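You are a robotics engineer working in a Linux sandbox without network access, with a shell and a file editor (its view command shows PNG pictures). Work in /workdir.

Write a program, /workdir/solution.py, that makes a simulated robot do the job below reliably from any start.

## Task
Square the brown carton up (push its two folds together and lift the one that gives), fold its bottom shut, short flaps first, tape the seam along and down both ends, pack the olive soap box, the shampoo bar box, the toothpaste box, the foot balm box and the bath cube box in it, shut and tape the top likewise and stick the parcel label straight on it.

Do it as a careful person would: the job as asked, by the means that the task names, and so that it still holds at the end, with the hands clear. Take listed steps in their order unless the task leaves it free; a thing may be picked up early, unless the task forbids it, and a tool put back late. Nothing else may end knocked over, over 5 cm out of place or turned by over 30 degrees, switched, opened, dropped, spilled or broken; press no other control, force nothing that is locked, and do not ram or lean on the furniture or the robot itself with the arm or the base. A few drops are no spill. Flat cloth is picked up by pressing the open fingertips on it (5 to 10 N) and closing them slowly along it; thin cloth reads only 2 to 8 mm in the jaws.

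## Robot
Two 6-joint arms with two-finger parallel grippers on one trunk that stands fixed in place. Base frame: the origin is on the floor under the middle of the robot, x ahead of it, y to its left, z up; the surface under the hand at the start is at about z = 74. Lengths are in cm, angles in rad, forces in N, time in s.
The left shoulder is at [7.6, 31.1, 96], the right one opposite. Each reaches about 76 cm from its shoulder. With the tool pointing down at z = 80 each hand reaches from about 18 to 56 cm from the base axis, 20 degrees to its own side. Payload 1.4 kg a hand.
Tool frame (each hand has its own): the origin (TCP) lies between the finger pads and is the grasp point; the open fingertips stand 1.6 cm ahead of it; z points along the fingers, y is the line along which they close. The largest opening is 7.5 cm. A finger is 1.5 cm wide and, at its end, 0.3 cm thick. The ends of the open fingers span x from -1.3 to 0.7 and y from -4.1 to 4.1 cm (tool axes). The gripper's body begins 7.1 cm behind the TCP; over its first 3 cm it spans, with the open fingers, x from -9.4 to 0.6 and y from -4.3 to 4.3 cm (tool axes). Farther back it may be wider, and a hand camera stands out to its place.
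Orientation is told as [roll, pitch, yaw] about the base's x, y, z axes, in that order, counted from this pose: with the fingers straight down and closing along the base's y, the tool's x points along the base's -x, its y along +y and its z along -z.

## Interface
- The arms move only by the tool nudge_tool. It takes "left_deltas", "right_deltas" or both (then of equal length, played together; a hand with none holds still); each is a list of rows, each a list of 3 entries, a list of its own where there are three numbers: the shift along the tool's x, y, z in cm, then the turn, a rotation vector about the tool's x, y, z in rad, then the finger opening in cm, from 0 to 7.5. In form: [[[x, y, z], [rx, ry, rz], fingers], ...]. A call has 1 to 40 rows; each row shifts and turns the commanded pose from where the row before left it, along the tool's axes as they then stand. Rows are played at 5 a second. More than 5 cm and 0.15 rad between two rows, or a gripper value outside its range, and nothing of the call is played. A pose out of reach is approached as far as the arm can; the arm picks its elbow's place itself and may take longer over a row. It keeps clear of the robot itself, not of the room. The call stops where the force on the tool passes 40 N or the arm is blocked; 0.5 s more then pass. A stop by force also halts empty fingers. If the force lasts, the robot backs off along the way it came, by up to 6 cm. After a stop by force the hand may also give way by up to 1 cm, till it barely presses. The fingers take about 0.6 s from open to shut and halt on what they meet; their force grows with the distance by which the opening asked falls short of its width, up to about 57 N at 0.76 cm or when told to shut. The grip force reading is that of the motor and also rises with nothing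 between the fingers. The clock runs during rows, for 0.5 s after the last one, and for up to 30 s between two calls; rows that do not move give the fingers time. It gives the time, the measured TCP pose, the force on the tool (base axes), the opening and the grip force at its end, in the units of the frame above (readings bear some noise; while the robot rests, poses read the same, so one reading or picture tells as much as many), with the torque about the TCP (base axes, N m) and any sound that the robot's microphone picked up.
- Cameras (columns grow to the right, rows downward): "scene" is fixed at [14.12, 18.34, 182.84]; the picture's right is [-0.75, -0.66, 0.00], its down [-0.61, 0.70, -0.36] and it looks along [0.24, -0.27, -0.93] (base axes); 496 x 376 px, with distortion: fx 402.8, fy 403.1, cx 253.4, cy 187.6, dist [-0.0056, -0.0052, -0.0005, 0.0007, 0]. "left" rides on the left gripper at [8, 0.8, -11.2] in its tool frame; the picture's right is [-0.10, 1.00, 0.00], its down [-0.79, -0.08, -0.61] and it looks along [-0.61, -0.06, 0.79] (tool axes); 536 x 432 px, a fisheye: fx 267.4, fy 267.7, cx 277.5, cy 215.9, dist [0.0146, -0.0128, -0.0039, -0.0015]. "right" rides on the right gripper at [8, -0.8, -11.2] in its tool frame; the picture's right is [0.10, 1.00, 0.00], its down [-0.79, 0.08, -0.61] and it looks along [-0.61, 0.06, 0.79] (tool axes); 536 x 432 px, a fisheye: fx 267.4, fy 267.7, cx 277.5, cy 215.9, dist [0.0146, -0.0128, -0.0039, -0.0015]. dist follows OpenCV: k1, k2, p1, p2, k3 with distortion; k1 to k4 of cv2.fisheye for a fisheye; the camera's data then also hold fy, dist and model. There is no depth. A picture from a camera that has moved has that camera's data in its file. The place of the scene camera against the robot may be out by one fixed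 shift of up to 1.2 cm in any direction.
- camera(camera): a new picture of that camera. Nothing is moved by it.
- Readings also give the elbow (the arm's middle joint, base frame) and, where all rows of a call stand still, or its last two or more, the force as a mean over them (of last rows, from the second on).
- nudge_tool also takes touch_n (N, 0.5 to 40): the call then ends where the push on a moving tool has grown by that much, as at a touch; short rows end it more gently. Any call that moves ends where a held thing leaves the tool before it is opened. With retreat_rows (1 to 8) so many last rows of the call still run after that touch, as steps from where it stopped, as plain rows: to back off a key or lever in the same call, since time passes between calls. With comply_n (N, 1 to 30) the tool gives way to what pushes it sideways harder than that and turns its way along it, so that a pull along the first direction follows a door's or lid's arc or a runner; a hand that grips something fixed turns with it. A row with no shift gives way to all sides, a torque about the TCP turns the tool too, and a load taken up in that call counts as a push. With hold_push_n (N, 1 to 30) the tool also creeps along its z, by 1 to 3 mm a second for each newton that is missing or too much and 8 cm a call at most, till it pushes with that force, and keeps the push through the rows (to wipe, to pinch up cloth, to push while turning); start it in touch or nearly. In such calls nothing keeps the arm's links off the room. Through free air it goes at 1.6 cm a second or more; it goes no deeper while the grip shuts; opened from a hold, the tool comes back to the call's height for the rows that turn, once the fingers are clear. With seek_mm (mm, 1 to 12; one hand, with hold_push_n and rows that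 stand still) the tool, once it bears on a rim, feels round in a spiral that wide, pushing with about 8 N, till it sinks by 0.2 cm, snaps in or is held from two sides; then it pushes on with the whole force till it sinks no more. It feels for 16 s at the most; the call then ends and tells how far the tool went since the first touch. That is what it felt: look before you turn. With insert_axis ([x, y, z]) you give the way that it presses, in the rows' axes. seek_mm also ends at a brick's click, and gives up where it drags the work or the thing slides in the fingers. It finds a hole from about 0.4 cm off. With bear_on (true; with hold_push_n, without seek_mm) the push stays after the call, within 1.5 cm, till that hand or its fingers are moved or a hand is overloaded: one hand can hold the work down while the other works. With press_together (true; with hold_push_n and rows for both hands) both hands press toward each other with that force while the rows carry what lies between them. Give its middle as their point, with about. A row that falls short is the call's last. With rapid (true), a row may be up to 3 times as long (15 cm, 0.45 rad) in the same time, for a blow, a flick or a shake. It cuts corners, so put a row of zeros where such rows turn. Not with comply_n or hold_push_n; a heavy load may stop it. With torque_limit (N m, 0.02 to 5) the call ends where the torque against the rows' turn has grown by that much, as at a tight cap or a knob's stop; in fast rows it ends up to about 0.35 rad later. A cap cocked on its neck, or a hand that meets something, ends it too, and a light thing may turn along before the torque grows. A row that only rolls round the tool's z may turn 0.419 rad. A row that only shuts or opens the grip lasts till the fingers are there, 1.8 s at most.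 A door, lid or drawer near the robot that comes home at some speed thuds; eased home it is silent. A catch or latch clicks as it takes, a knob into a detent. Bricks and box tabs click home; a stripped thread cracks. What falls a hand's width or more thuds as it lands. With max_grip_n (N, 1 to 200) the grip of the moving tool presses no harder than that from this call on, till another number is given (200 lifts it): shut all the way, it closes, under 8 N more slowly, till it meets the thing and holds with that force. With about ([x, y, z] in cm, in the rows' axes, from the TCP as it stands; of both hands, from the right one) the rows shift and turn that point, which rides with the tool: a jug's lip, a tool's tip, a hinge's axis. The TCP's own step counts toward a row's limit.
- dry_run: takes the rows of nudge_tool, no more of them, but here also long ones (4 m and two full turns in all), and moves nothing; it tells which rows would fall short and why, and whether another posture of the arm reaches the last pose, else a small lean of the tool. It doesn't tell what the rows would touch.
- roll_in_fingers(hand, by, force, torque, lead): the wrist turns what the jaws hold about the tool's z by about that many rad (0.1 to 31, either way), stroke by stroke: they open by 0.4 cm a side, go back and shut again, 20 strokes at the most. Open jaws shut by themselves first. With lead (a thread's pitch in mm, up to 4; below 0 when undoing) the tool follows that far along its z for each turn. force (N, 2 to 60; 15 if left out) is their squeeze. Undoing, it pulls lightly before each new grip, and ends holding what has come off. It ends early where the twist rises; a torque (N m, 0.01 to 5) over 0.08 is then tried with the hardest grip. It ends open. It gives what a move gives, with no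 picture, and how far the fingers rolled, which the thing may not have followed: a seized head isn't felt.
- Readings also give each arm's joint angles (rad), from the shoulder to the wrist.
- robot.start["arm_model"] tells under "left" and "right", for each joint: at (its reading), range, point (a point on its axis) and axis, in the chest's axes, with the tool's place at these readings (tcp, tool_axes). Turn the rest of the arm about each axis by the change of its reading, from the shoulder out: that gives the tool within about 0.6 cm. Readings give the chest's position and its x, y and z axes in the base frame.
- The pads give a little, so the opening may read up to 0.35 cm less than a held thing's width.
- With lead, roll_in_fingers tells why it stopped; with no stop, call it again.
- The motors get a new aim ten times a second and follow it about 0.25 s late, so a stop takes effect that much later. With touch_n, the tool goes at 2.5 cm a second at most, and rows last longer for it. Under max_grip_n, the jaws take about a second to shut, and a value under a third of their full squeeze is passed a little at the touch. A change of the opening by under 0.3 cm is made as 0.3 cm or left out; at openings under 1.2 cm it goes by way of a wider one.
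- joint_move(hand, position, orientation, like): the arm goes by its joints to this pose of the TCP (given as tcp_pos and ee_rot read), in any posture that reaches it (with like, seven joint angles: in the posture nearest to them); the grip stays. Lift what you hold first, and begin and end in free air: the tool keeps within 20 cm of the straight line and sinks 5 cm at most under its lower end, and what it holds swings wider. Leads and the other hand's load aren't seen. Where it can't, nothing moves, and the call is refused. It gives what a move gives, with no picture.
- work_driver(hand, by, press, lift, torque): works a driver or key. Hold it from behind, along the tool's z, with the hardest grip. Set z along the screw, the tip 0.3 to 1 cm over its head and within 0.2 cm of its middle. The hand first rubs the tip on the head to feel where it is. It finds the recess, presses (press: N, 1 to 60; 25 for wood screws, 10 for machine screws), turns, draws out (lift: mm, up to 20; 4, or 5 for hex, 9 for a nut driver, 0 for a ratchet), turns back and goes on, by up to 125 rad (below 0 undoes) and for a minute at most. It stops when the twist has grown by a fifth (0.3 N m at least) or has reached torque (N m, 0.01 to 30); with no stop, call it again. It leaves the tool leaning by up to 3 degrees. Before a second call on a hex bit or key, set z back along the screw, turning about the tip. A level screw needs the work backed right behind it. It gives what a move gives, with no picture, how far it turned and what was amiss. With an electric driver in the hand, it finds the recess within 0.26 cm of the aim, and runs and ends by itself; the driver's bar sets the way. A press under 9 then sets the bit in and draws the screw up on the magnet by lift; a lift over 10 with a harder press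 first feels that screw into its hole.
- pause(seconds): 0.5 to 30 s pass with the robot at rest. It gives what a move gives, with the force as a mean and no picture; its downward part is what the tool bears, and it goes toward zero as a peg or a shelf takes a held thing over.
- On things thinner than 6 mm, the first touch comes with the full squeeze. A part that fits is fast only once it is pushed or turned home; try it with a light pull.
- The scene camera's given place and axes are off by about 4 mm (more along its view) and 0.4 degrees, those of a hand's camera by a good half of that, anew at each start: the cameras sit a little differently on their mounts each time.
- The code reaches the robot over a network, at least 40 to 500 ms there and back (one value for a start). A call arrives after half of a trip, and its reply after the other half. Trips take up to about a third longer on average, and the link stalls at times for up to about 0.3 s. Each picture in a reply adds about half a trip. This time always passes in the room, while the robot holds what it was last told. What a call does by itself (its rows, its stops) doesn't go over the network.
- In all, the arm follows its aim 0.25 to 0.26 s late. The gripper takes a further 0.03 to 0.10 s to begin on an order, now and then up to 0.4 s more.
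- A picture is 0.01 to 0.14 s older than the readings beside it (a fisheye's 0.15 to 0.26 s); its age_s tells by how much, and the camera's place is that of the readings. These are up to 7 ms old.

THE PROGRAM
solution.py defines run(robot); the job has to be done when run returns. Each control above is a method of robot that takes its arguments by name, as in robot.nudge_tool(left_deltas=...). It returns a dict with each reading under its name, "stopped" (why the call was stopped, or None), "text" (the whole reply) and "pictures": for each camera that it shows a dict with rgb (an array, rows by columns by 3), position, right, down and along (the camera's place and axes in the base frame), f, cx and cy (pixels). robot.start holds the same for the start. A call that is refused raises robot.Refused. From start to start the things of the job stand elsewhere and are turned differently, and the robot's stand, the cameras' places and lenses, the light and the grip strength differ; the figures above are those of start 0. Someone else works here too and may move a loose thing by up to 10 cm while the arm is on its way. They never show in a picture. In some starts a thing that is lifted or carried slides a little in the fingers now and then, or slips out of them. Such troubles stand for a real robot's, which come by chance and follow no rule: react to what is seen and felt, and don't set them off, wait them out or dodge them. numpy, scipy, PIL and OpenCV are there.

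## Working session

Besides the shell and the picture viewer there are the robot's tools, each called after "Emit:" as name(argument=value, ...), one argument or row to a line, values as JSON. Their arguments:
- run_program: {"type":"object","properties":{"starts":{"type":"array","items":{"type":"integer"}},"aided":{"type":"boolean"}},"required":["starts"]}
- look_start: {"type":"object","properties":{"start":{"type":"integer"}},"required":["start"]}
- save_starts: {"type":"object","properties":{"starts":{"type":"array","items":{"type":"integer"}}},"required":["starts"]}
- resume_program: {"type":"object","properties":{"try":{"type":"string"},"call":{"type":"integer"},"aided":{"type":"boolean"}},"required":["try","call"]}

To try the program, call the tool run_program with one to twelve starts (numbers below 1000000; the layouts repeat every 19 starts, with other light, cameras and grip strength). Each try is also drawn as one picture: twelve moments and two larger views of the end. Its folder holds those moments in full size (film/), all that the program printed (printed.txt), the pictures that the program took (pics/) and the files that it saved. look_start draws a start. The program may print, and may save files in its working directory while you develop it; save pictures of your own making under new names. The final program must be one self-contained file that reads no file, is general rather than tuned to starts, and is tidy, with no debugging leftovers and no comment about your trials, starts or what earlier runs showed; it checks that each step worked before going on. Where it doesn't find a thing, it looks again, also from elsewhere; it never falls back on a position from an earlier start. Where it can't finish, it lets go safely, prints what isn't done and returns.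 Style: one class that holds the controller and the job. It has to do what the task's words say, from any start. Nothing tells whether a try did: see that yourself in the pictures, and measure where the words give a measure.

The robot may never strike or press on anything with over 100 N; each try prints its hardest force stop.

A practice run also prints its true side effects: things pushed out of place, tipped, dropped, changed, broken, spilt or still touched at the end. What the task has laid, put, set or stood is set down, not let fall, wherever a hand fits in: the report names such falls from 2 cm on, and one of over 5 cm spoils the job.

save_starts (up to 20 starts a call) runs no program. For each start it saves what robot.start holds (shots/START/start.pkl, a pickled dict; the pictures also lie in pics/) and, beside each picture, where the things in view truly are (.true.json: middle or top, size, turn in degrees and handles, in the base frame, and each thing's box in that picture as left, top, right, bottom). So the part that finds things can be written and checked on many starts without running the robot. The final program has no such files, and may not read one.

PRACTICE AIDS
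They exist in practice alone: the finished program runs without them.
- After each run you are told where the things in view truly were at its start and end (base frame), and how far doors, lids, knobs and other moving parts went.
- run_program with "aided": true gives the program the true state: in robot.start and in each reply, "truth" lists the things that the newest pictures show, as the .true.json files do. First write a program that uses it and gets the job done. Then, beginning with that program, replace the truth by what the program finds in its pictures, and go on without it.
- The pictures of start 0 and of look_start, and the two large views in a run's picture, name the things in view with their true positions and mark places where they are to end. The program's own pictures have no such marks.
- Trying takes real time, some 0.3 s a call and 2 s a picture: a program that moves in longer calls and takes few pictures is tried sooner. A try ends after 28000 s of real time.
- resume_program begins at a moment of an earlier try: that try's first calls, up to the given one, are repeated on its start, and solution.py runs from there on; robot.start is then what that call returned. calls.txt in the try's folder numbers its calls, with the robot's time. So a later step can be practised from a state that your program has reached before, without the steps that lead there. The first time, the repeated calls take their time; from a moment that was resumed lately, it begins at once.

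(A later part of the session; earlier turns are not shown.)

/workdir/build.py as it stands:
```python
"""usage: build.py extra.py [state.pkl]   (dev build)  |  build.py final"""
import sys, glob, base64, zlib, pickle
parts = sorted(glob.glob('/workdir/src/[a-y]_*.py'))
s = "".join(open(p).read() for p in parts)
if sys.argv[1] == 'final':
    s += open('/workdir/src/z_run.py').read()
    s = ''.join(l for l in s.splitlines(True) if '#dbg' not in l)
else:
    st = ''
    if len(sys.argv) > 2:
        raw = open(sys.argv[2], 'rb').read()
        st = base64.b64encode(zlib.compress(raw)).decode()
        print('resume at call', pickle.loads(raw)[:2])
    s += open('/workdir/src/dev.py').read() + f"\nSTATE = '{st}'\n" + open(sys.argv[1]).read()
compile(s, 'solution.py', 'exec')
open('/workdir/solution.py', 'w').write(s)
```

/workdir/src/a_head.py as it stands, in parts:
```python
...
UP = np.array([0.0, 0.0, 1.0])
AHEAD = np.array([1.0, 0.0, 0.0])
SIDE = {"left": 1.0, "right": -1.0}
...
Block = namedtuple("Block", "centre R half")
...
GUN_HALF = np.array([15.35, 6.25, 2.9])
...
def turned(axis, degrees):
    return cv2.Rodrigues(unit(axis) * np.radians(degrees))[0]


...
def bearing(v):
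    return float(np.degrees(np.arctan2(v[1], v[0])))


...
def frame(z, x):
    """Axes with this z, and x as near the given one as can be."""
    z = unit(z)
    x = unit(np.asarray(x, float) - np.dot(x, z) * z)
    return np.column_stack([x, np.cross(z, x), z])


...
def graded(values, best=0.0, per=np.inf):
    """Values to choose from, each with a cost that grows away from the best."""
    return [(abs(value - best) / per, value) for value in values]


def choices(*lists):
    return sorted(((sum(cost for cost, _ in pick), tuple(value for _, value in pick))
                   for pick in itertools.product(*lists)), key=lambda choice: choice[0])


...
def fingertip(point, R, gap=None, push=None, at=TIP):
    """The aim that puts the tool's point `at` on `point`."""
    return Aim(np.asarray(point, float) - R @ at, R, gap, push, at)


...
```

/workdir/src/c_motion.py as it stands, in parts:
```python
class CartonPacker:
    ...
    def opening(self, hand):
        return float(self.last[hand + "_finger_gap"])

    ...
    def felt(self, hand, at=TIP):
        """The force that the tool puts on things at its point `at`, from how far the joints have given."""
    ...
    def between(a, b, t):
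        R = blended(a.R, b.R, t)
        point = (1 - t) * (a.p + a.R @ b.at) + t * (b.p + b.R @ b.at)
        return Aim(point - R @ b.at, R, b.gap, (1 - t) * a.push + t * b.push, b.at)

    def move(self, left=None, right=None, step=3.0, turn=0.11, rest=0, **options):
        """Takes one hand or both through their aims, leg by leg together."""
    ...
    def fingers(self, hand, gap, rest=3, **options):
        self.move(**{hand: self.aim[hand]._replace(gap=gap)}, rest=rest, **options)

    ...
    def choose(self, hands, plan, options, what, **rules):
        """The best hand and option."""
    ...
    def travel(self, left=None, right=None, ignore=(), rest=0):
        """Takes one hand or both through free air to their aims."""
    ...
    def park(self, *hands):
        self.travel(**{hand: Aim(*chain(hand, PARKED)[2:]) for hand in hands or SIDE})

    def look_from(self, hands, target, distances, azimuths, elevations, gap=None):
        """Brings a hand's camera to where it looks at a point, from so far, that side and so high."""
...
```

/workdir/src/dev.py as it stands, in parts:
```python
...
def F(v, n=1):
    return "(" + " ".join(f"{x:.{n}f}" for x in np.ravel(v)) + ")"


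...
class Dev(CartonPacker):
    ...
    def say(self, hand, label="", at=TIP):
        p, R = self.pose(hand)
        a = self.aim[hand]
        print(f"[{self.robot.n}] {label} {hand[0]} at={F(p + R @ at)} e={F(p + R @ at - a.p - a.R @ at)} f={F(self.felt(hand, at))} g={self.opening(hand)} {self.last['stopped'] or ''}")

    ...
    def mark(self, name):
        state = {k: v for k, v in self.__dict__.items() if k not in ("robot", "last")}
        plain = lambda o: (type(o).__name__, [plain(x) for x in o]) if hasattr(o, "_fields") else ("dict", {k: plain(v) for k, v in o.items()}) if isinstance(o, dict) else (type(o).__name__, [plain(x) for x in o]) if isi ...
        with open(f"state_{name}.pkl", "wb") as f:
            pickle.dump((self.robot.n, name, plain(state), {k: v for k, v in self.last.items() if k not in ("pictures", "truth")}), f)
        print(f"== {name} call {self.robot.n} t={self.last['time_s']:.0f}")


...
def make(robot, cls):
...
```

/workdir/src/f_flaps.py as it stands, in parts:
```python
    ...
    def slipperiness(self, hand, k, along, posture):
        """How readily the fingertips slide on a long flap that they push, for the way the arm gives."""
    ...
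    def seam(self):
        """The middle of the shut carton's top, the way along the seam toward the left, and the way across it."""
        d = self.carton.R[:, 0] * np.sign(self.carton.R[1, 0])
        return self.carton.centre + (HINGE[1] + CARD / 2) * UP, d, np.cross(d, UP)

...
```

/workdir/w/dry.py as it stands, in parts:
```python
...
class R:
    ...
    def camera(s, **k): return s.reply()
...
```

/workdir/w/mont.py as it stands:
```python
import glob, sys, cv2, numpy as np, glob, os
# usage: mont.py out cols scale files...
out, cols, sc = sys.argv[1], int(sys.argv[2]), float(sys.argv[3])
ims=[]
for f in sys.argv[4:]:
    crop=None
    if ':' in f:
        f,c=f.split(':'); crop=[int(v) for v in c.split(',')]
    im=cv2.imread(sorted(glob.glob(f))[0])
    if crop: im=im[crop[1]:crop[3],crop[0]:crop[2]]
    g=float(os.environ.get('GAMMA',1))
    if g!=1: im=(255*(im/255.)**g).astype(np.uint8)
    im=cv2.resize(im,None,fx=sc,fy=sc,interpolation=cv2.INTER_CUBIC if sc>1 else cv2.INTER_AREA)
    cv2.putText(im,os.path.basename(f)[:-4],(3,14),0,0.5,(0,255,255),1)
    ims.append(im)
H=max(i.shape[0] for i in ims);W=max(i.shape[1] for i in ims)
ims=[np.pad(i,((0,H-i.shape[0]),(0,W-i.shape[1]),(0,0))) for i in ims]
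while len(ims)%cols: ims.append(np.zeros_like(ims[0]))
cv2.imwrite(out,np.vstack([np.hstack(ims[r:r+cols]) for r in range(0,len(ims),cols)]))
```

Emit:
resume_program(
  try="062_start17",
  call=246,
  aided=true,
)

```text
start 17: the program ran to its end; ended at 718 s after 73 calls; force stops 0; side effects: shampoo bar box was let fall 2 cm into its place; picture: runs/068_start17/film.png
truly, at the start (base frame, cm): brown carton middle [44.0, -7.0, 74.2], turned -90.0 degrees; olive soap box middle [37.2, 25.6, 75.5], turned -82.0 degrees; brown carton inside top [39.5, -7.0, 82.3], turned -90.0 degrees; shampoo bar box middle [47.0, 14.9, 75.5], turned 52.0 degrees; toothpaste box middle [51.0, 26.6, 75.5], turned 82.0 degrees; foot balm box middle [61.7, 2.4, 75.8], turned -160.0 degrees; bath cube box middle [64.6, 19.1, 75.6], turned -110.0 degrees; parcel label middle [66.0, -35.0, 81.5], turned -90.0 degrees; brown carton front bottom flap middle [34.9, -7.0, 74.2], turned to 0.0 degrees (shut 90.0, open 0.0); brown carton left bottom flap middle [35.3, -3.5, 74.8], turned to 0.0 degrees (shut 90.0, open 0.0); brown carton back bottom flap middle [34.9, -23.0, 75.1], turned to 0.0 degrees (shut 90.0, open 0.0); brown carton left wall middle [44.0, -3.5, 74.8], turned to 2.0 degrees (shut 90.0, open 0.0); brown carton back wall middle [44.0, -23.0, 75.1], turned to 178.0 degrees (shut 90.0, open 0.0); brown carton front top flap middle [53.1, -7.0, 74.2], turned to 0.0 degrees (shut 90.0, open 0.0); brown carton left top flap middle [52.7, -3.5, 74.8], turned to 0.0 degrees (shut 90.0, open 0.0); brown carton back top flap middle [53.1, -23.0, 75.1], turned to 0.0 degrees (shut 90.0, open 0.0)
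truly, at the end (base frame, cm): brown carton middle [44.2, 0.8, 79.2], turned -30.0 degrees; parcel label middle [66.0, -35.0, 81.5], turned -90.0 degrees
truly, parts that move: brown carton front bottom flap turns from 90 (shut) to 0 (open) degrees: 0 at the start, 0 to 90.2 on the way, 90 at the end; brown carton left bottom flap turns from 90 (shut) to 0 (open) degrees: 0 at the start, 0 to 89.8 on the way, 89.7 at the end; brown carton back bottom flap turns from 90 (shut) to 0 (open) degrees: 0 at the start, 0 to 90.2 on the way, 90 at the end; brown carton left wall turns from 90 (shut) to 0 (open) degrees: 2 at the start, 2 to 87.6 on the way, 87.6 at the end; brown carton back wall turns from 90 (shut) to 0 (open) degrees: 178 at the start, 92.4 to 178 on the way, 92.4 at the end; brown carton front top flap turns from 90 (shut) to 0 (open) degrees: 0 at the start, 0 to 90.4 on the way, 90.3 at the end; brown carton left top flap turns from 90 (shut) to 0 (open) degrees: 0 at the start, 0 to 96.1 on the way, 96.1 at the end; brown carton back top flap turns from 90 (shut) to 0 (open) degrees: 0 at the start, -0.3 to 90.3 on the way, 90.2 at the end
5) -> (-8.2 -5.4 1.5) f (0.1 0.4 -4.0) [44.2, 0.8, 79.2] -30.0 
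  R277 (-16.5 -5.5 -5.0) -> (-16.1 -0.2 -5.2) f (-0.1 0.8 -1.0) [44.2, 0.8, 79.2] -30.0 
  R278 (-13.0 -5.5 -5.0 4.5) -> (-12.1 -0.1 -5.5) f (3.9 -0.3 -0.1) [44.2, 0.8, 79.2] -30.0  heard: rip
       TRUE roller (-14.0 -0.5 -6.0) 85 -148.0
  R281 (-12.1 -1.8 -5.0 7.0 -1.0) -> (-11.7 0.3 -1.6) f (6.6 -1.6 1.0) [44.2, 0.8, 79.2] -30.0  heard: snap, rip
  R282 (-12.1 -0.7 -5.0 6.5 -1.0) -> (-11.7 0.2 -0.4) f (6.1 -0.9 0.9) [44.2, 0.8, 79.2] -30.0 
  R283 (-12.1 -0.5 -5.0 0.8) -> (-12.3 0.2 -0.3) f (0.8 -0.6 -0.1) [44.2, 0.8, 79.2] -30.0 
  R284 (-10.1 2.2 -5.0 0.0 -0.5) -> (-10.0 0.0 2.5) f (-0.2 0.0 -0.3) [44.2, 0.8, 79.2] -30.0 
  R285 (-10.0 1.5 -5.0 0.5 9.0) -> (-9.7 -0.3 1.4) f (0.5 0.2 -9.1) [44.2, 0.8, 79.2] -30.0  heard: rip
  R286 (-2.6 1.5 -5.0 1.5 12.0) -> (-3.2 -0.2 1.3) f (1.8 -0.1 -11.4) [44.2, 0.8, 79.2] -30.0  heard: rip
       TRUE roller (-4.6 -0.3 1.1) 86 -123.0
  T291 steady wall=88 btf=90 fbf=90 ftf=90 lbf=90 ltf=96 rtf=90 ([44.2, 0.8, 79.2], -30.0, 90) 
       l: e=(0.1 1.2 -0.2) f=(0.0 -4.6 -16.7) g=0.0 
  R292 (8.5 1.5 42.0 1.0 9.0) -> (9.5 -0.5 0.4) f (-0.8 1.3 -9.0) [44.2, 0.8, 79.2] -30.0  heard: rip, rip, rip
       TRUE roller (8.2 -0.6 1.3) 85 -36.0
  R295 (10.0 1.5 50.0 1.0 7.5) -> (11.0 -0.3 0.4) f (-0.8 1.5 -7.0) [44.2, 0.8, 79.2] -30.0  heard: rip
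  R296 (11.6 0.4 50.0 1.0 7.0) -> (12.1 -0.1 0.3) f (-1.7 2.7 -8.7) [44.2, 0.8, 79.2] -30.0 
  R297 (12.4 0.4 50.0 1.0 7.0) -> (14.8 -0.4 -2.5) f (-1.7 1.8 -4.4) [44.2, 0.8, 79.2] -30.0 
  R298 (14.8 -2.2 50.0) -> (15.1 -0.0 -2.3) f (-1.3 1.2 -0.6) [44.2, 0.8, 79.2] -30.0 
  R299 (13.3 -2.2 50.0 -3.0 0.8) -> (13.1 -0.5 -2.1) f (-5.0 2.5 -2.7) [44.2, 0.8, 79.2] -30.0  heard: rip
  R300 (13.1 -7.2 50.0 -5.0 1.0) -> (13.2 -0.4 -7.0) f (-8.6 3.9 -4.3) [44.2, 0.8, 79.2] -30.0  heard: rip, snap, rip
       TRUE roller (12.5 -0.7 -6.1) 87 -34.0
  R303 (14.6 -6.6 40.0) -> (14.9 0.1 -6.5) f (-1.2 1.2 -1.9) [44.2, 0.8, 79.2] -30.0 
  R304 (16.1 -5.7 30.0) -> (16.5 0.1 -5.6) f (-0.6 0.9 -1.5) [44.2, 0.8, 79.2] -30.0 
  R305 (18.1 -5.1 30.0) -> (18.4 0.4 -4.7) f (-0.6 0.5 -1.4) [44.2, 0.8, 79.2] -30.0 
  R306 (20.1 -4.5 30.0) -> (20.6 0.4 -4.2) f (-0.6 0.3 -1.2) [44.2, 0.8, 79.2] -30.0 
  R307 (22.1 -3.9 30.0) -> (22.6 0.3 -3.6) f (-0.7 0.4 -1.2) [44.2, 0.8, 79.2] -30.0  heard: snap
== taped2 call 309 t=698
  see carton (40.1 -6.3 79.3) yaw -30 shear 90 flaps (90 90 90 90) | expected (40.1 -6.3 79.3) -30 90
== back2 call 319 t=718
```

```bash
cd /workdir; head -50 runs/068_start17/printed.txt | cut -c1-200; ls runs/068_start17/pics | grep png
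```

```text
   choose hold the short flap down [(np.float64(-0.62), 'right', (0, -20, 0))]
  T248 pinned wall=88 bbf=90 fbf=90 ftf=1 rbf=90 rtf=112 ([44.1, 0.7, 79.2], -30.0, 90) 
       r: e=(-1.3 -0.3 -1.4) f=(-0.8 -0.4 -17.7) g=0.0 
   choose fold a long flap [(np.float64(-1.85), 'left', (-3.5, (320, 50, 60)))]
      slip ['(1.15)']
      lead ['(11.0)']
  T250 pushed wall=88 bbf=90 fbf=90 ftf=11 rbf=90 rtf=112 ([44.1, 0.7, 79.2], -30.0, 90) 
       l: e=(-0.1 0.3 -0.1) f=(-1.6 -6.3 -0.9) g=0.0 
  T251 pushed wall=88 bbf=90 ftf=32 ltf=96 rbf=90 rtf=112 ([44.1, 0.7, 79.2], -30.0, 90) 
       l: e=(-0.2 0.1 -0.8) f=(-3.1 -6.8 -2.7) g=0.0 
  T252 pushed wall=88 bbf=90 ftf=63 ltf=96 rbf=90 rtf=112 ([44.1, 0.7, 79.2], -30.0, 90) 
       l: e=(-0.1 0.3 -1.3) f=(-2.4 -3.2 -5.3) g=0.0 
  T253 pushed wall=88 bbf=90 ftf=90 ltf=96 rbf=90 rtf=112 ([44.1, 0.7, 79.2], -30.0, 90) 
       l: e=(-0.4 0.9 -1.4) f=(-0.1 -0.2 -13.4) g=0.0 
   choose fold a long flap [(np.float64(-0.02), 'right', (-3.5, (60, 70, 0)))]
      slip ['(0.02)']
      lead ['(7.9)']
  T256 pushed wall=88 btf=10 fbf=90 ftf=90 ltf=96 rbf=90 rtf=91 ([44.1, 0.7, 79.2], -30.0, 90) 
       r: e=(-0.2 -0.1 -0.1) f=(3.5 6.2 -1.2) g=0.0 
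  T257 pushed wall=88 btf=29 fbf=90 ftf=90 ltf=96 rbf=90 rtf=91 ([44.1, 0.7, 79.2], -30.0, 90) 
       r: e=(-0.4 -0.3 -0.7) f=(4.5 8.1 -4.2) g=0.0 
  T258 pushed wall=88 btf=63 fbf=90 ftf=90 ltf=96 rbf=90 rtf=90 ([44.1, 0.7, 79.2], -30.0, 90) 
       r: e=(-0.5 -0.6 -0.8) f=(2.4 4.9 -7.0) g=0.0 
  T259 pushed wall=88 bbf=90 btf=90 fbf=90 ftf=90 ltf=96 rtf=90 ([44.1, 0.7, 79.2], -30.0, 90) 
       r: e=(-0.7 -1.1 -0.4) f=(0.7 2.7 -17.8) g=0.0 
  see carton (40.1 -6.3 79.3) yaw -30 shear 90 flaps (89 53 96 51) | expected (40.0 -6.4 79.3) -30 90
== longs2 call 262 t=616
   choose take the tape gun [(-0.93, 'right', (14,))]
  T267 gun wall=88 bbf=90 btf=51 rbf=90 rtf=89 ([44.2, 0.8, 79.2], -30.0, 90) 
       r: e=(-0.0 -0.2 0.2) f=(0.7 0.5 -0.3) g=2.18 
  see carton (40.1 -6.3 79.3) yaw -30 shear 90 flaps (89 53 96 51) | expected (40.1 -6.3 79.3) -30 90
== gun2 call 269 t=632
   choose hold the flaps down [(-0.0, 'left', (30,))]
  T272 hold wall=88 btf=90 fbf=90 ftf=90 lbf=90 ltf=96 ([44.2, 0.8, 79.2], -30.0, 90) 
       l: e=(-0.9 1.2 -0.7) f=(0.9 -0.9 -16.6) g=5.59 
  R273 (-8.0 4.0 -5.0) -> (-8.0 -0.1 4.1) f (-0.1 0.1 -0.2) [44.2, 0.8, 79.2] -30.0 
       TRUE roller (-9.4 -0.5 3.5) 85 -140.0
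  R276 (-8.0 1.2 -5.0 0.0 3.0 -5.5) -> (-8.2 -5.4 1.5) f (0.1 0.4 -4.0) [44.2, 0.8, 79.2] -30.0 
  R277 (-16.5 -5.5 -5.0) -> (-16.1 -0.2 -5.2) f (-0.1 0.8 -1.0) [44.2, 0.8, 79.2] -30.0 
  R278 (-13.0 -5.5 -5.0 4.5) -> (-12.1 -0.1 -5.5) f (3.9 -0.3 -0.1) [44.2, 0.8, 79.2] -30.0  heard: rip
       TRUE roller (-14.0 -0.5 -6.0) 85 -148.0
  R281 (-12.1 -1.8 -5.0 7.0 -1.0) -> (-11.7 0.3 -1.6) f (6.6 -1.6 1.0) [44.2, 0.8, 79.2] -30.0  heard: snap, rip
  R282 (-12.1 -0.7 -5.0 6.5 -1.0) -> (-11.7 0.2 -0.4) f (6.1 -0.9 0.9) [44.2, 0.8, 79.2] -30.0 
  R283 (-12.1 -0.5 -5.0 0.8) -> (-12.3 0.2 -0.3) f (0.8 -0.6 -0.1) [44.2, 0.8, 79.2] -30.0 
  R284 (-10.1 2.2 -5.0 0.0 -0.5) -> (-10.0 0.0 2.5) f (-0.2 0.0 -0.3) [44.2, 0.8, 79.2] -30.0 
  R285 (-10.0 1.5 -5.0 0.5 9.0) -> (-9.7 -0.3 1.4) f (0.5 0.2 -9.1) [44.2, 0.8, 79.2] -30.0  heard: rip
  R286 (-2.6 1.5 -5.0 1.5 12.0) -> (-3.2 -0.2 1.3) f (1.8 -0.1 -11.4) [44.2, 0.8, 79.2] -30.0  heard: rip
       TRUE roller (-4.6 -0.3 1.1) 86 -123.0
  T291 steady wall=88 btf=90 fbf=90 ftf=90 lbf=90 ltf=96 rtf=90 ([44.2, 0.8, 79.2], -30.0, 90) 
       l: e=(0.1 1.2 -0.2) f=(0.0 -4.6 -16.7) g=0.0 
299_scene.png
316_scene.png
323_scene.png
328_left.png
329_scene.png
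333_left.png
334_scene.png
341_left.png
342_scene.png
347_left.png
348_scene.png
355_left.png
356_scene.png
373_scene.png
```

View /workdir/runs/068_start17/film.png

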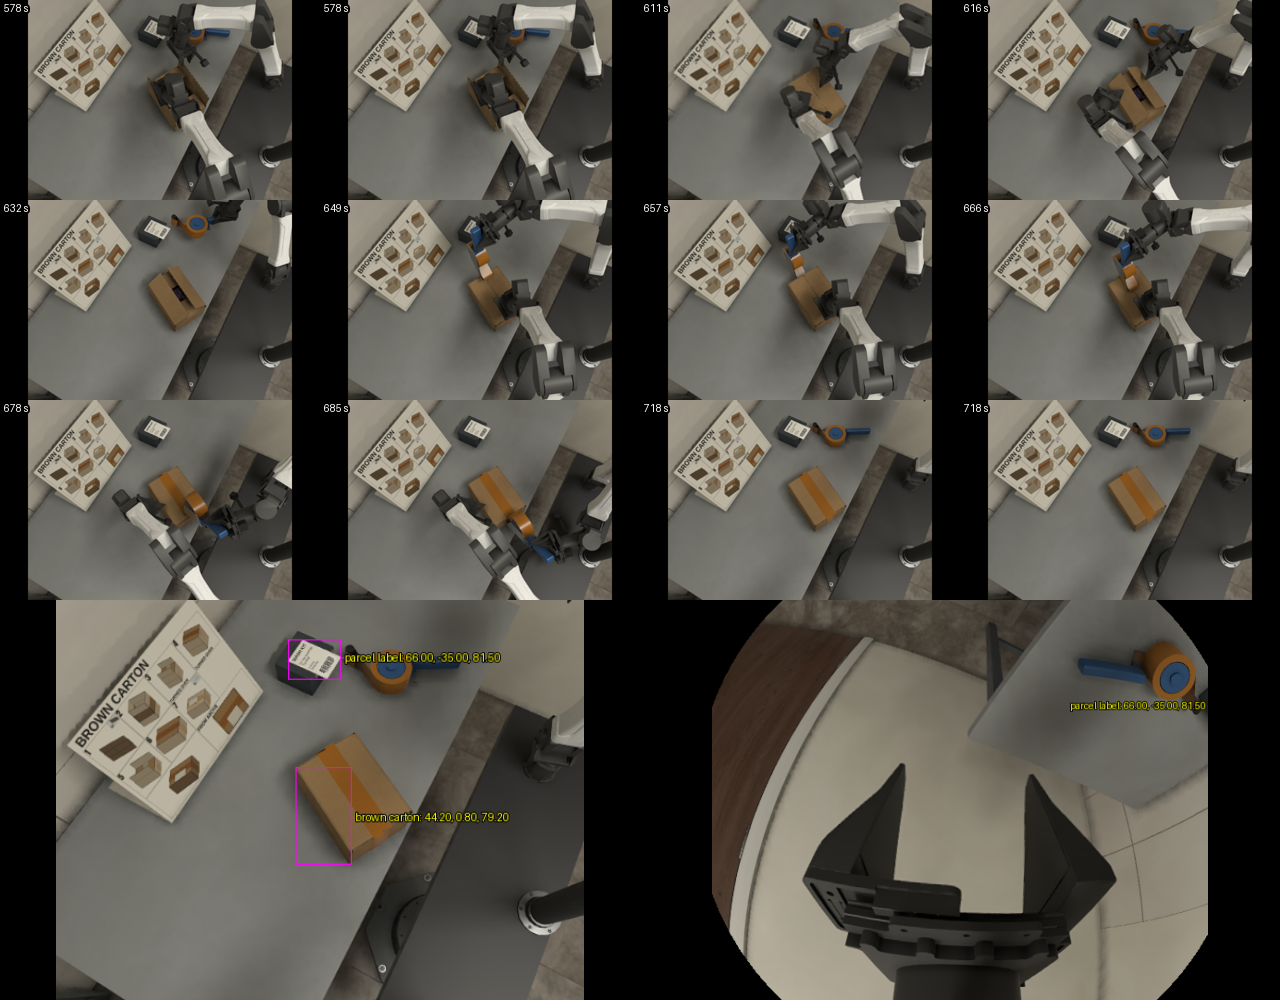

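```bash
cd /workdir
cat > w/e36.py <<'E'

def run(robot):
    c, stage = make(robot, Dev)
    top, d, n = c.seam()
    for s in (1, -1):
        tgt = top + s * 11.9 * d - 5 * UP
        az = bearing(s * d)
        try:
            h = c.look_from(SIDE, tgt, (20, 24, 28), [az + a for a in (0, 20, -20, 40, -40, 55, -55, 70, -70)], (35, 45, 25, 55, 65))
            c.robot.camera(camera=h); c.park(h)
        except Trouble as e:
            print(e)
    lab = np.array([66.0, -35.0, 81.5])
    for azs, els in (((180,), (45, 35, 55)), ((180,), (10, 15, 20)), ((130, 140, 150), (15, 20, 30)), ((180, 150), (75, 65))):
        try:
            h = c.look_from(["right"], lab - 3 * AHEAD, (18, 22, 26), azs, els)
            c.robot.camera(camera=h); print(c.robot.truth)
        except Trouble as e:
            print(e)
E
python3 build.py w/e36.py runs/068_start17/state_back2.pkl && python3 w/dry.py 2>&1 | tail
```

```text
resume at call (319, 'back2')
   choose look at a thing [(np.float64(-1.45), 'right', (24, -85.0, 35, 90))]
   choose look at a thing [(-0.0, 'right', (18, 180, 45, 0))]
None
   choose look at a thing [(-0.0, 'right', (18, 180, 10, 90))]
None
   choose look at a thing [(-0.0, 'right', (18, 130, 15, 90))]
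None
   choose look at a thing [(-0.2, 'right', (18, 180, 65, 0))]
None
calls 8 time 37
```

Emit:
resume_program(
  try="068_start17",
  call=319,
  aided=true,
)

```text
start 17: the program ran to its end; ended at 758 s after 14 calls; force stops 0; side effects: shampoo bar box was let fall 2 cm into its place; picture: runs/069_start17/film.png
truly, at the start (base frame, cm): brown carton middle [44.0, -7.0, 74.2], turned -90.0 degrees; olive soap box middle [37.2, 25.6, 75.5], turned -82.0 degrees; brown carton inside top [39.5, -7.0, 82.3], turned -90.0 degrees; shampoo bar box middle [47.0, 14.9, 75.5], turned 52.0 degrees; toothpaste box middle [51.0, 26.6, 75.5], turned 82.0 degrees; foot balm box middle [61.7, 2.4, 75.8], turned -160.0 degrees; bath cube box middle [64.6, 19.1, 75.6], turned -110.0 degrees; parcel label middle [66.0, -35.0, 81.5], turned -90.0 degrees; brown carton front bottom flap middle [34.9, -7.0, 74.2], turned to 0.0 degrees (shut 90.0, open 0.0); brown carton left bottom flap middle [35.3, -3.5, 74.8], turned to 0.0 degrees (shut 90.0, open 0.0); brown carton back bottom flap middle [34.9, -23.0, 75.1], turned to 0.0 degrees (shut 90.0, open 0.0); brown carton left wall middle [44.0, -3.5, 74.8], turned to 2.0 degrees (shut 90.0, open 0.0); brown carton back wall middle [44.0, -23.0, 75.1], turned to 178.0 degrees (shut 90.0, open 0.0); brown carton front top flap middle [53.1, -7.0, 74.2], turned to 0.0 degrees (shut 90.0, open 0.0); brown carton left top flap middle [52.7, -3.5, 74.8], turned to 0.0 degrees (shut 90.0, open 0.0); brown carton back top flap middle [53.1, -23.0, 75.1], turned to 0.0 degrees (shut 90.0, open 0.0)
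truly, at the end (base frame, cm): brown carton middle [44.2, 0.8, 79.2], turned -30.0 degrees; parcel label middle [66.0, -35.0, 81.5], turned -90.0 degrees; label feeder middle [68.6, -35.0, 77.7], turned -90.0 degrees; brown carton right wall middle [50.5, -12.3, 79.2], turned to 87.6 degrees (shut 90.0, open 0.0); blue tape gun middle [45.5, -46.5, 76.9], turned 30.0 degrees; brown carton right top flap middle [46.9, -10.4, 83.9], turned to 90.0 degrees (shut 90.0, open 0.0); brown carton back top flap middle [38.6, -10.2, 84.3], turned to 90.2 degrees (shut 90.0, open 0.0); brown carton back wall middle [36.6, -13.7, 79.2], turned to 92.4 degrees (shut 90.0, open 0.0); brown carton front top flap middle [42.1, -2.8, 84.3], turned to 90.3 degrees (shut 90.0, open 0.0); leaflet middle [85.4, -3.0, 87.3], turned -90.0 degrees; brown carton left top flap middle [33.8, -2.5, 83.5], turned to 96.1 degrees (shut 90.0, open 0.0); brown carton left wall middle [30.2, -0.7, 79.2], turned to 87.6 degrees (shut 90.0, open 0.0)
truly, parts that move: brown carton front bottom flap turns from 90 (shut) to 0 (open) degrees: 0 at the start, 0 to 90.2 on the way, 90 at the end; brown carton left bottom flap turns from 90 (shut) to 0 (open) degrees: 0 at the start, 0 to 89.8 on the way, 89.7 at the end; brown carton back bottom flap turns from 90 (shut) to 0 (open) degrees: 0 at the start, 0 to 90.2 on the way, 90 at the end; brown carton left wall turns from 90 (shut) to 0 (open) degrees: 2 at the start, 2 to 87.6 on the way, 87.6 at the end; brown carton back wall turns from 90 (shut) to 0 (open) degrees: 178 at the start, 92.4 to 178 on the way, 92.4 at the end; brown carton front top flap turns from 90 (shut) to 0 (open) degrees: 0 at the start, 0 to 90.4 on the way, 90.3 at the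 end; brown carton left top flap turns from 90 (shut) to 0 (open) degrees: 0 at the start, 0 to 96.1 on the way, 96.1 at the end; brown carton back top flap turns from 90 (shut) to 0 (open) degrees: 0 at the start, -0.3 to 90.3 on the way, 90.2 at the end
 [[36.7, -4.0, 83.1]], 'moves': 'turns', 'axis': [0.46, 0.89, 0.0], 'pivot': [30.2, -0.7, 83.9], 'now': 96.1, 'shut_open': [90.0, 0.0]}, {'name': 'brown carton left wall', 'centre': [30.2, -0.7, 79.2], 'moves': 'turns', 'axis': [0.0, 0.0, -1.0], 'pivot': [26.7, -7.8, 79.2], 'now': 87.6, 'shut_open': [90.0, 0.0]}]
   choose look at a thing [(-0.2, 'right', (18, 180, 65, 0))]
[{'name': 'brown carton', 'centre': [44.2, 0.8, 79.2], 'size': [23.0, 10.1, 0.4], 'yaw': -30.0, 'tilt': 90, 'foot_top_z': [74.2, 84.3]}, {'name': 'parcel label', 'centre': [66.0, -35.0, 81.5], 'size': [7.6, 11.4, 0.0], 'yaw': -90.0, 'tilt': 0, 'foot_top_z': [81.4, 81.6]}, {'name': 'label feeder', 'centre': [68.6, -35.0, 77.7], 'size': [12.0, 11.8, 7.5], 'yaw': -90.0, 'tilt': 0, 'foot_top_z': [74.0, 81.5]}, {'name': 'brown carton right wall', 'centre': [50.5, -12.3, 79.2], 'moves': 'turns', 'axis': [0.0, 0.0, -1.0], 'pivot': [54.0, -5.1, 79.2], 'now': 87.6, 'shut_open': [90.0, 0.0]}, {'name': 'blue tape gun', 'centre': [45.5, -46.5, 76.9], 'size': [30.7, 12.5, 5.8], 'yaw': 30.0, 'tilt': 0, 'foot_top_z': [74.0, 79.8], 'handles': [[38.3, -52.7, 76.9]]}, {'name': 'brown carton right top flap', 'centre': [46.9, -10.4, 83.9], 'handles': [[44.0, -8.9, 83.9]], 'moves': 'turns', 'axis': [-0.46, -0.89, 0.0], 'pivot': [50.5, -12.3, 83.9], 'now': 90.0, 'shut_open': [90.0, 0.0]}, {'name': 'brown carton back top flap', 'centre': [38.6, -10.2, 84.3], 'handles': [[40.2, -7.4, 84.3]], 'moves': 'turns', 'axis': [-0.87, 0.5, 0.0], 'pivot': [36.6, -13.7, 84.3], 'now': 90.2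, 'shut_open': [90.0, 0.0]}, {'name': 'brown carton back wall', 'centre': [36.6, -13.7, 79.2], 'moves': 'turns', 'axis': [0.0, 0.0, -1.0], 'pivot': [46.6, -19.3, 79.2], 'now': 92.4, 'shut_open': [90.0, 0.0]}, {'name': 'brown carton front top flap', 'centre': [42.1, -2.8, 84.3], 'handles': [[40.5, -5.6, 84.3]], 'moves': 'turns', 'axis': [0.87, -0.5, 0.0], 'pivot': [44.2, 0.8, 84.3], 'now': 90.3, 'shut_open': [90.0, 0.0]}, {'name': 'leaflet', 'centre': [85.4, -3.0, 87.3], 'size': [42.0, 19.3, 26.5], 'yaw': -90.0, 'tilt': 0, 'foot_top_z': [74.0, 100.5]}, {'name': 'brown carton left top flap', 'centre': [33.8, -2.5, 83.5], 'handles': [[36.7, -4.0, 83.1]], 'moves': 'turns', 'axis': [0.46, 0.89, 0.0], 'pivot': [30.2, -0.7, 83.9], 'now': 96.1, 'shut_open': [90.0, 0.0]}, {'name': 'brown carton left wall', 'centre': [30.2, -0.7, 79.2], 'moves': 'turns', 'axis': [0.0, 0.0, -1.0], 'pivot': [26.7, -7.8, 79.2], 'now': 87.6, 'shut_open': [90.0, 0.0]}]
```

```bash
cd /workdir; grep -v "^\[" runs/069_start17/printed.txt | cut -c1-200; ls runs/069_start17/pics | grep png; python3 w/mont.py w/m.png 3 1.2 $(ls runs/069_start17/pics/*.png)
```

```text
   choose look at a thing [(-0.4, 'left', (24, 150.0, 45, 45)), (-0.4, 'right', (24, 150.0, 45, 90))]
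   choose look at a thing [(np.float64(-1.45), 'right', (24, -85.0, 35, 90))]
   choose look at a thing [(-0.0, 'right', (18, 180, 45, 0))]
   choose look at a thing [(-0.0, 'right', (18, 180, 10, 90))]
   choose look at a thing [(-0.0, 'right', (18, 130, 15, 90))]
   choose look at a thing [(-0.2, 'right', (18, 180, 65, 0))]
377_scene.png
379_left.png
382_right.png
385_right.png
387_right.png
389_right.png
392_right.png
```

View /workdir/w/m.png

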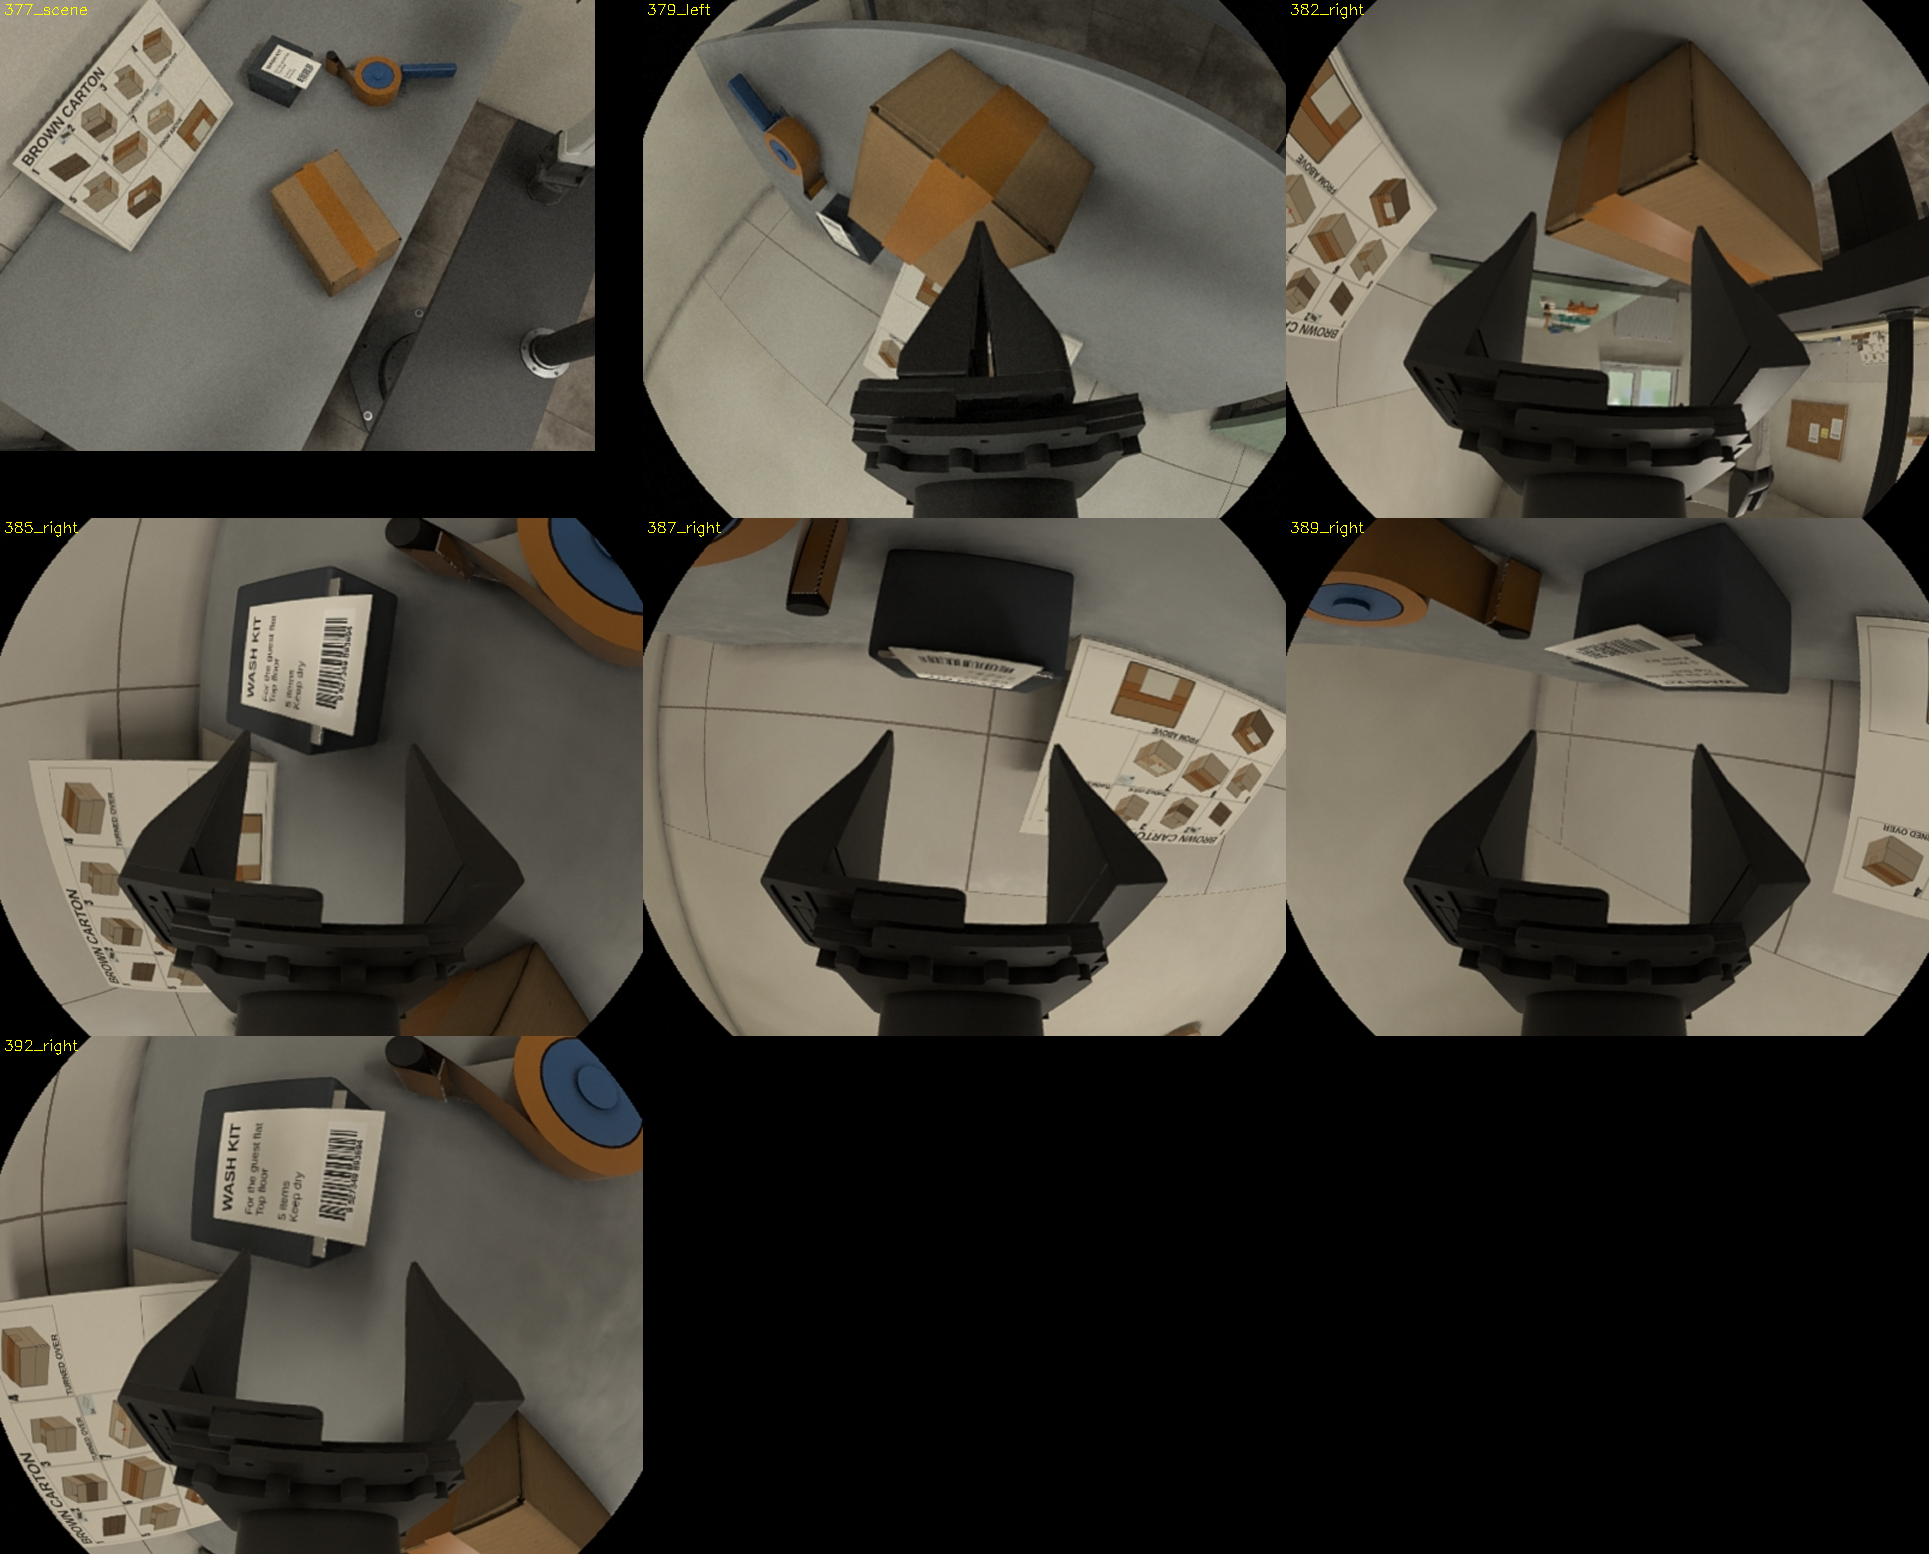

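```bash
cd /workdir; cat w/cam.py; cat > w/t6.py <<'E'
import sys; sys.path.insert(0,'w')
import cv2, numpy as np
im=cv2.imread('runs/069_start17/pics/387_right.png')
crop=im[90:290,330:536]
a=cv2.resize(cv2.rotate(crop,cv2.ROTATE_180),None,fx=4,fy=4,interpolation=cv2.INTER_CUBIC)
im=cv2.imread('runs/069_start17/pics/389_right.png')
b=cv2.resize(cv2.rotate(im[0:200,200:440],cv2.ROTATE_180),None,fx=4,fy=4,interpolation=cv2.INTER_CUBIC)
b=(255*(b/255.)**0.6).astype(np.uint8)
cv2.imwrite('w/m.png',np.hstack([a,b]))
E
python3 w/t6.py
```

```text
import numpy as np, json, cv2
from scipy.spatial.transform import Rotation as Rot
def camR(c): 
    M=np.array([c['right'],c['down'],c['along']],float); u,_,v=np.linalg.svd(M); return u@v
def proj(c,P,R=None,pos=None):
    R=camR(c) if R is None else R; pos=np.array(c['position']) if pos is None else pos
    X=(np.atleast_2d(P)-pos)@R.T; d=np.array(c['dist'])
    if c['model']=='fisheye':
        r=np.hypot(X[:,0],X[:,1])+1e-12; t=np.arctan2(r,X[:,2])
        td=t*(1+d[0]*t**2+d[1]*t**4+d[2]*t**6+d[3]*t**8)
        x,y=X[:,0]/r*td,X[:,1]/r*td
    else:
        a,b=X[:,0]/X[:,2],X[:,1]/X[:,2]; r2=a*a+b*b; k=1+d[0]*r2+d[1]*r2*r2+d[4]*r2**3
        x=a*k+2*d[2]*a*b+d[3]*(r2+2*a*a); y=b*k+d[2]*(r2+2*b*b)+2*d[3]*a*b
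    return np.column_stack([c['f']*x+c['cx'],c['fy']*y+c['cy']])
def rays(c,uv,R=None):
    R=camR(c) if R is None else R
    uv=np.atleast_2d(uv).astype(float); x=(uv[:,0]-c['cx'])/c['f']; y=(uv[:,1]-c['cy'])/c['fy']; d=np.array(c['dist'])
    if c['model']=='fisheye':
        td=np.hypot(x,y)+1e-12; t=td.copy()
        for _ in range(12): t=td/(1+d[0]*t**2+d[1]*t**4+d[2]*t**6+d[3]*t**8)
        X=np.column_stack([x/td*np.sin(t),y/td*np.sin(t),np.cos(t)])
    else:
        a,b=x.copy(),y.copy()
        for _ in range(8):
            r2=a*a+b*b; k=1+d[0]*r2+d[1]*r2*r2+d[4]*r2**3
            a,b=(x-2*d[2]*a*b-d[3]*(r2+2*a*a))/k,(y-d[2]*(r2+2*b*b)-2*d[3]*a*b)/k
        X=np.column_stack([a,b,np.ones_like(a)]); X/=np.linalg.norm(X,axis=1)[:,None]
    return X@R
def onplane(c,uv,z,R=None,pos=None):
    r=rays(c,uv,R); p=np.array(c['position']) if pos is None else pos
    return p+r*((z-p[2])/r[:,2])[:,None]
def load(f):
    c=json.load(open(f[:-4]+'.json')); c['bgr']=cv2.imread(f); return c
def ortho(c,o,ex,ey,xr,yr,res=20,R=None,pos=None,grid=0,gamma=1):
    xs=np.arange(xr[0],xr[1],1/res); ys=np.arange(yr[0],yr[1],1/res)
    X,Y=np.meshgrid(xs,ys); P=np.array(o)+X.reshape(-1,1)*np.array(ex)+Y.reshape(-1,1)*np.array(ey)
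    uv=proj(c,P,R,pos).reshape(X.shape+(2,)).astype(np.float32)
    im=cv2.remap(c['bgr'],uv[...,0],uv[...,1],cv2.INTER_CUBIC)
    im=(255*(im/255.)**gamma).astype(np.uint8)
    if grid:
        ov=im.copy()
        for x in np.arange(np.ceil(xr[0]/grid)*grid,xr[1],grid):
            u=int((x-xr[0])*res); cv2.line(ov,(u,0),(u,im.shape[0]),(255,255,0),1)
        for y in np.arange(np.ceil(yr[0]/grid)*grid,yr[1],grid):
            v=int((y-yr[0])*res); cv2.line(ov,(0,v),(im.shape[1],v),(255,255,0),1)
        im=cv2.addWeighted(ov,0.3,im,0.7,0)
        for x in np.arange(np.ceil(xr[0]/grid)*grid,xr[1],grid): cv2.putText(im,f'{x:g}',(int((x-xr[0])*res)+1,10),0,0.35,(0,0,255),1)
        for y in np.arange(np.ceil(yr[0]/grid)*grid,yr[1],grid): cv2.putText(im,f'{y:g}',(0,int((y-yr[0])*res)-1),0,0.35,(0,0,255),1)
    return im
```

View /workdir/w/m.png

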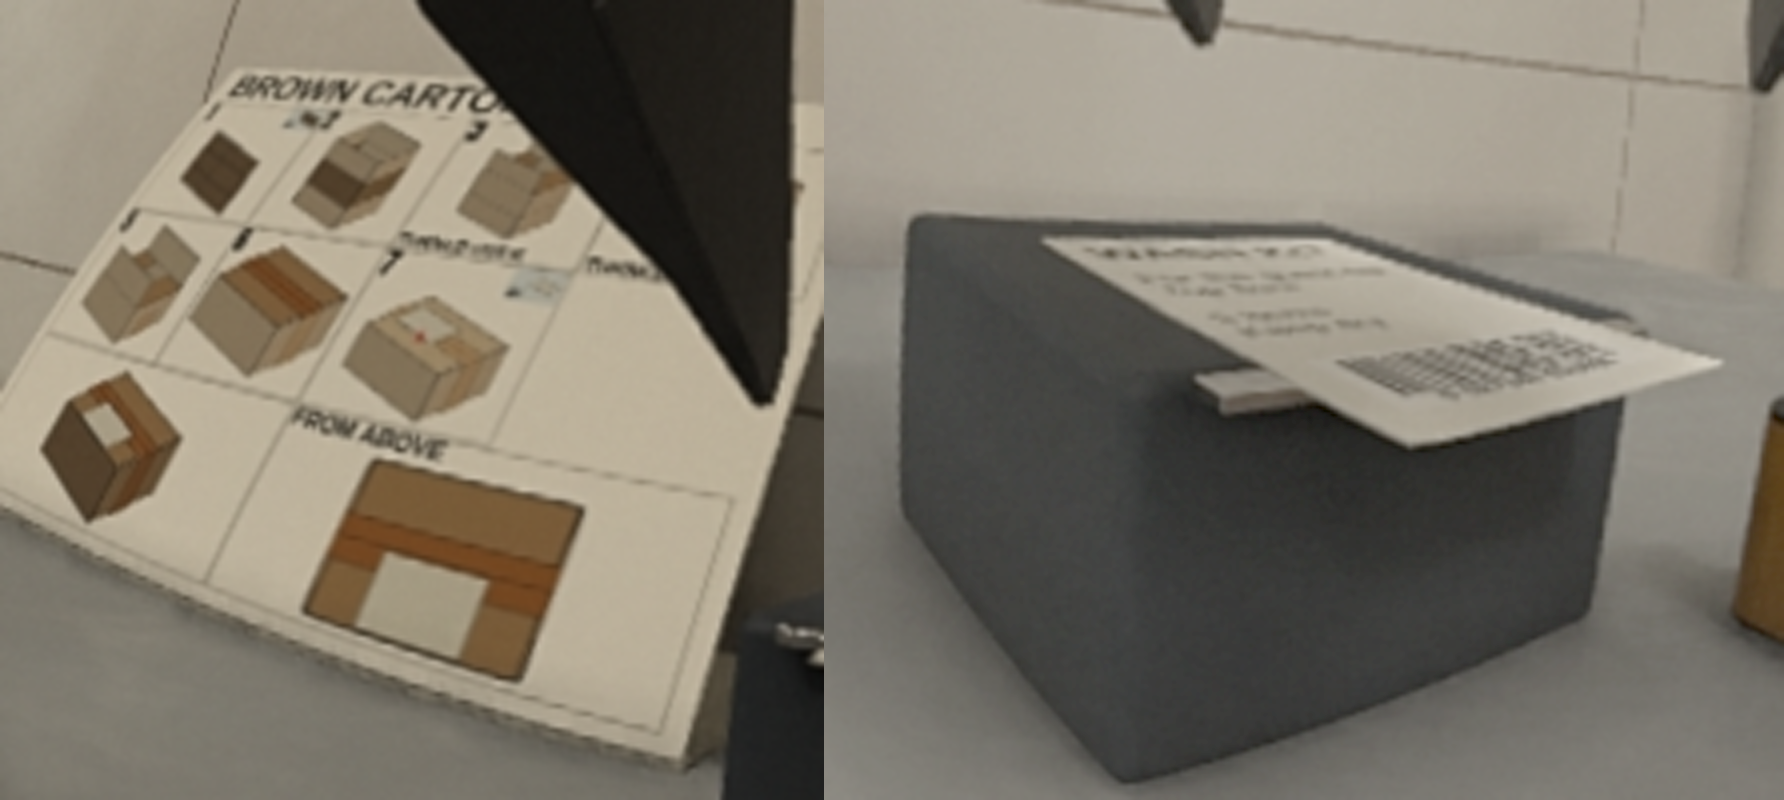

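```bash
cd /workdir; cat > w/e37.py <<'E'

def lab(c):
    t = [t for t in c.robot.truth or [] if "label" in t["name"] and "feeder" not in t["name"]]
    print("     ", [{k: v for k, v in x.items() if k != "name"} for x in t], c.opening("right"), c.last["right_finger_force"], F(c.felt("right")), c.last["stopped"], *re.findall("heard.*", c.last["text"]))

def run(robot):
    c, stage = make(robot, Dev)
    c.blocks["gun"] = [Block(np.array([45.5, -46.5, 76.9]), turned(UP, 30), GUN_HALF)]
    L = np.array([66.0, -35.0, 81.5]); y = AHEAD
    def plan(hand, psi, side, pitch):
        z = turned(UP, psi) @ y
        R = frame(z, side * np.cross(UP, z)); R = turned(np.cross(UP, z), pitch) @ R
        spot = L - 4.0 * y
        return [fingertip(spot - b * y + h * UP, R, 2.5) for b, h in ((6, 0), (0, 0), (10, 3), (10, 12))]
    opts = choices(graded((0, 15, -15, 30, -30), 0, 30), graded((1, -1)), graded((0, 5, 10, 15), 0, 10))
    o = c.choose(["right"], plan, opts, "label", ignore=("feeder",))[1]
    aims = plan("right", *o)
    h = c.look_from(["left"], L - 12 * y, (35, 40, 45), (100, 110, 120), (15, 25, 35))
    c.travel(right=aims[0], rest=2); c.robot.camera(camera="right"); lab(c)
    c.move(right=aims[1], step=1.0, rest=2); c.robot.camera(camera="right"); c.robot.camera(camera="left"); lab(c); c.say("right")
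    c.fingers("right", 0.0, rest=5, max_grip_n=30); c.robot.camera(camera="right"); lab(c)
    for t in (0.15, 0.4, 0.7, 1.0):
        c.move(right=c.between(aims[1]._replace(push=np.zeros(3)), aims[2]._replace(gap=0.0, push=np.zeros(3)), t), step=0.8, rest=1)
        c.robot.camera(camera="left"); lab(c)
    c.move(right=aims[3]._replace(gap=0.0), rest=2); c.robot.camera(camera="right"); c.robot.camera(camera="left"); c.robot.camera(camera="scene"); lab(c)
    c.mark("label")
E
python3 build.py w/e37.py runs/068_start17/state_back2.pkl && python3 w/dry.py 2>&1 | tail
```

```text
resume at call (319, 'back2')
Traceback (most recent call last):
  File "/workdir/w/dry.py", line 31, in <module>
    g["run"](r); print("calls", r.n, "time", round(r.t))
    ~~~~~~~~^^^
  File "<string>", line 1361, in run
  File "<string>", line 446, in choose
Trouble: there is no way to label
```

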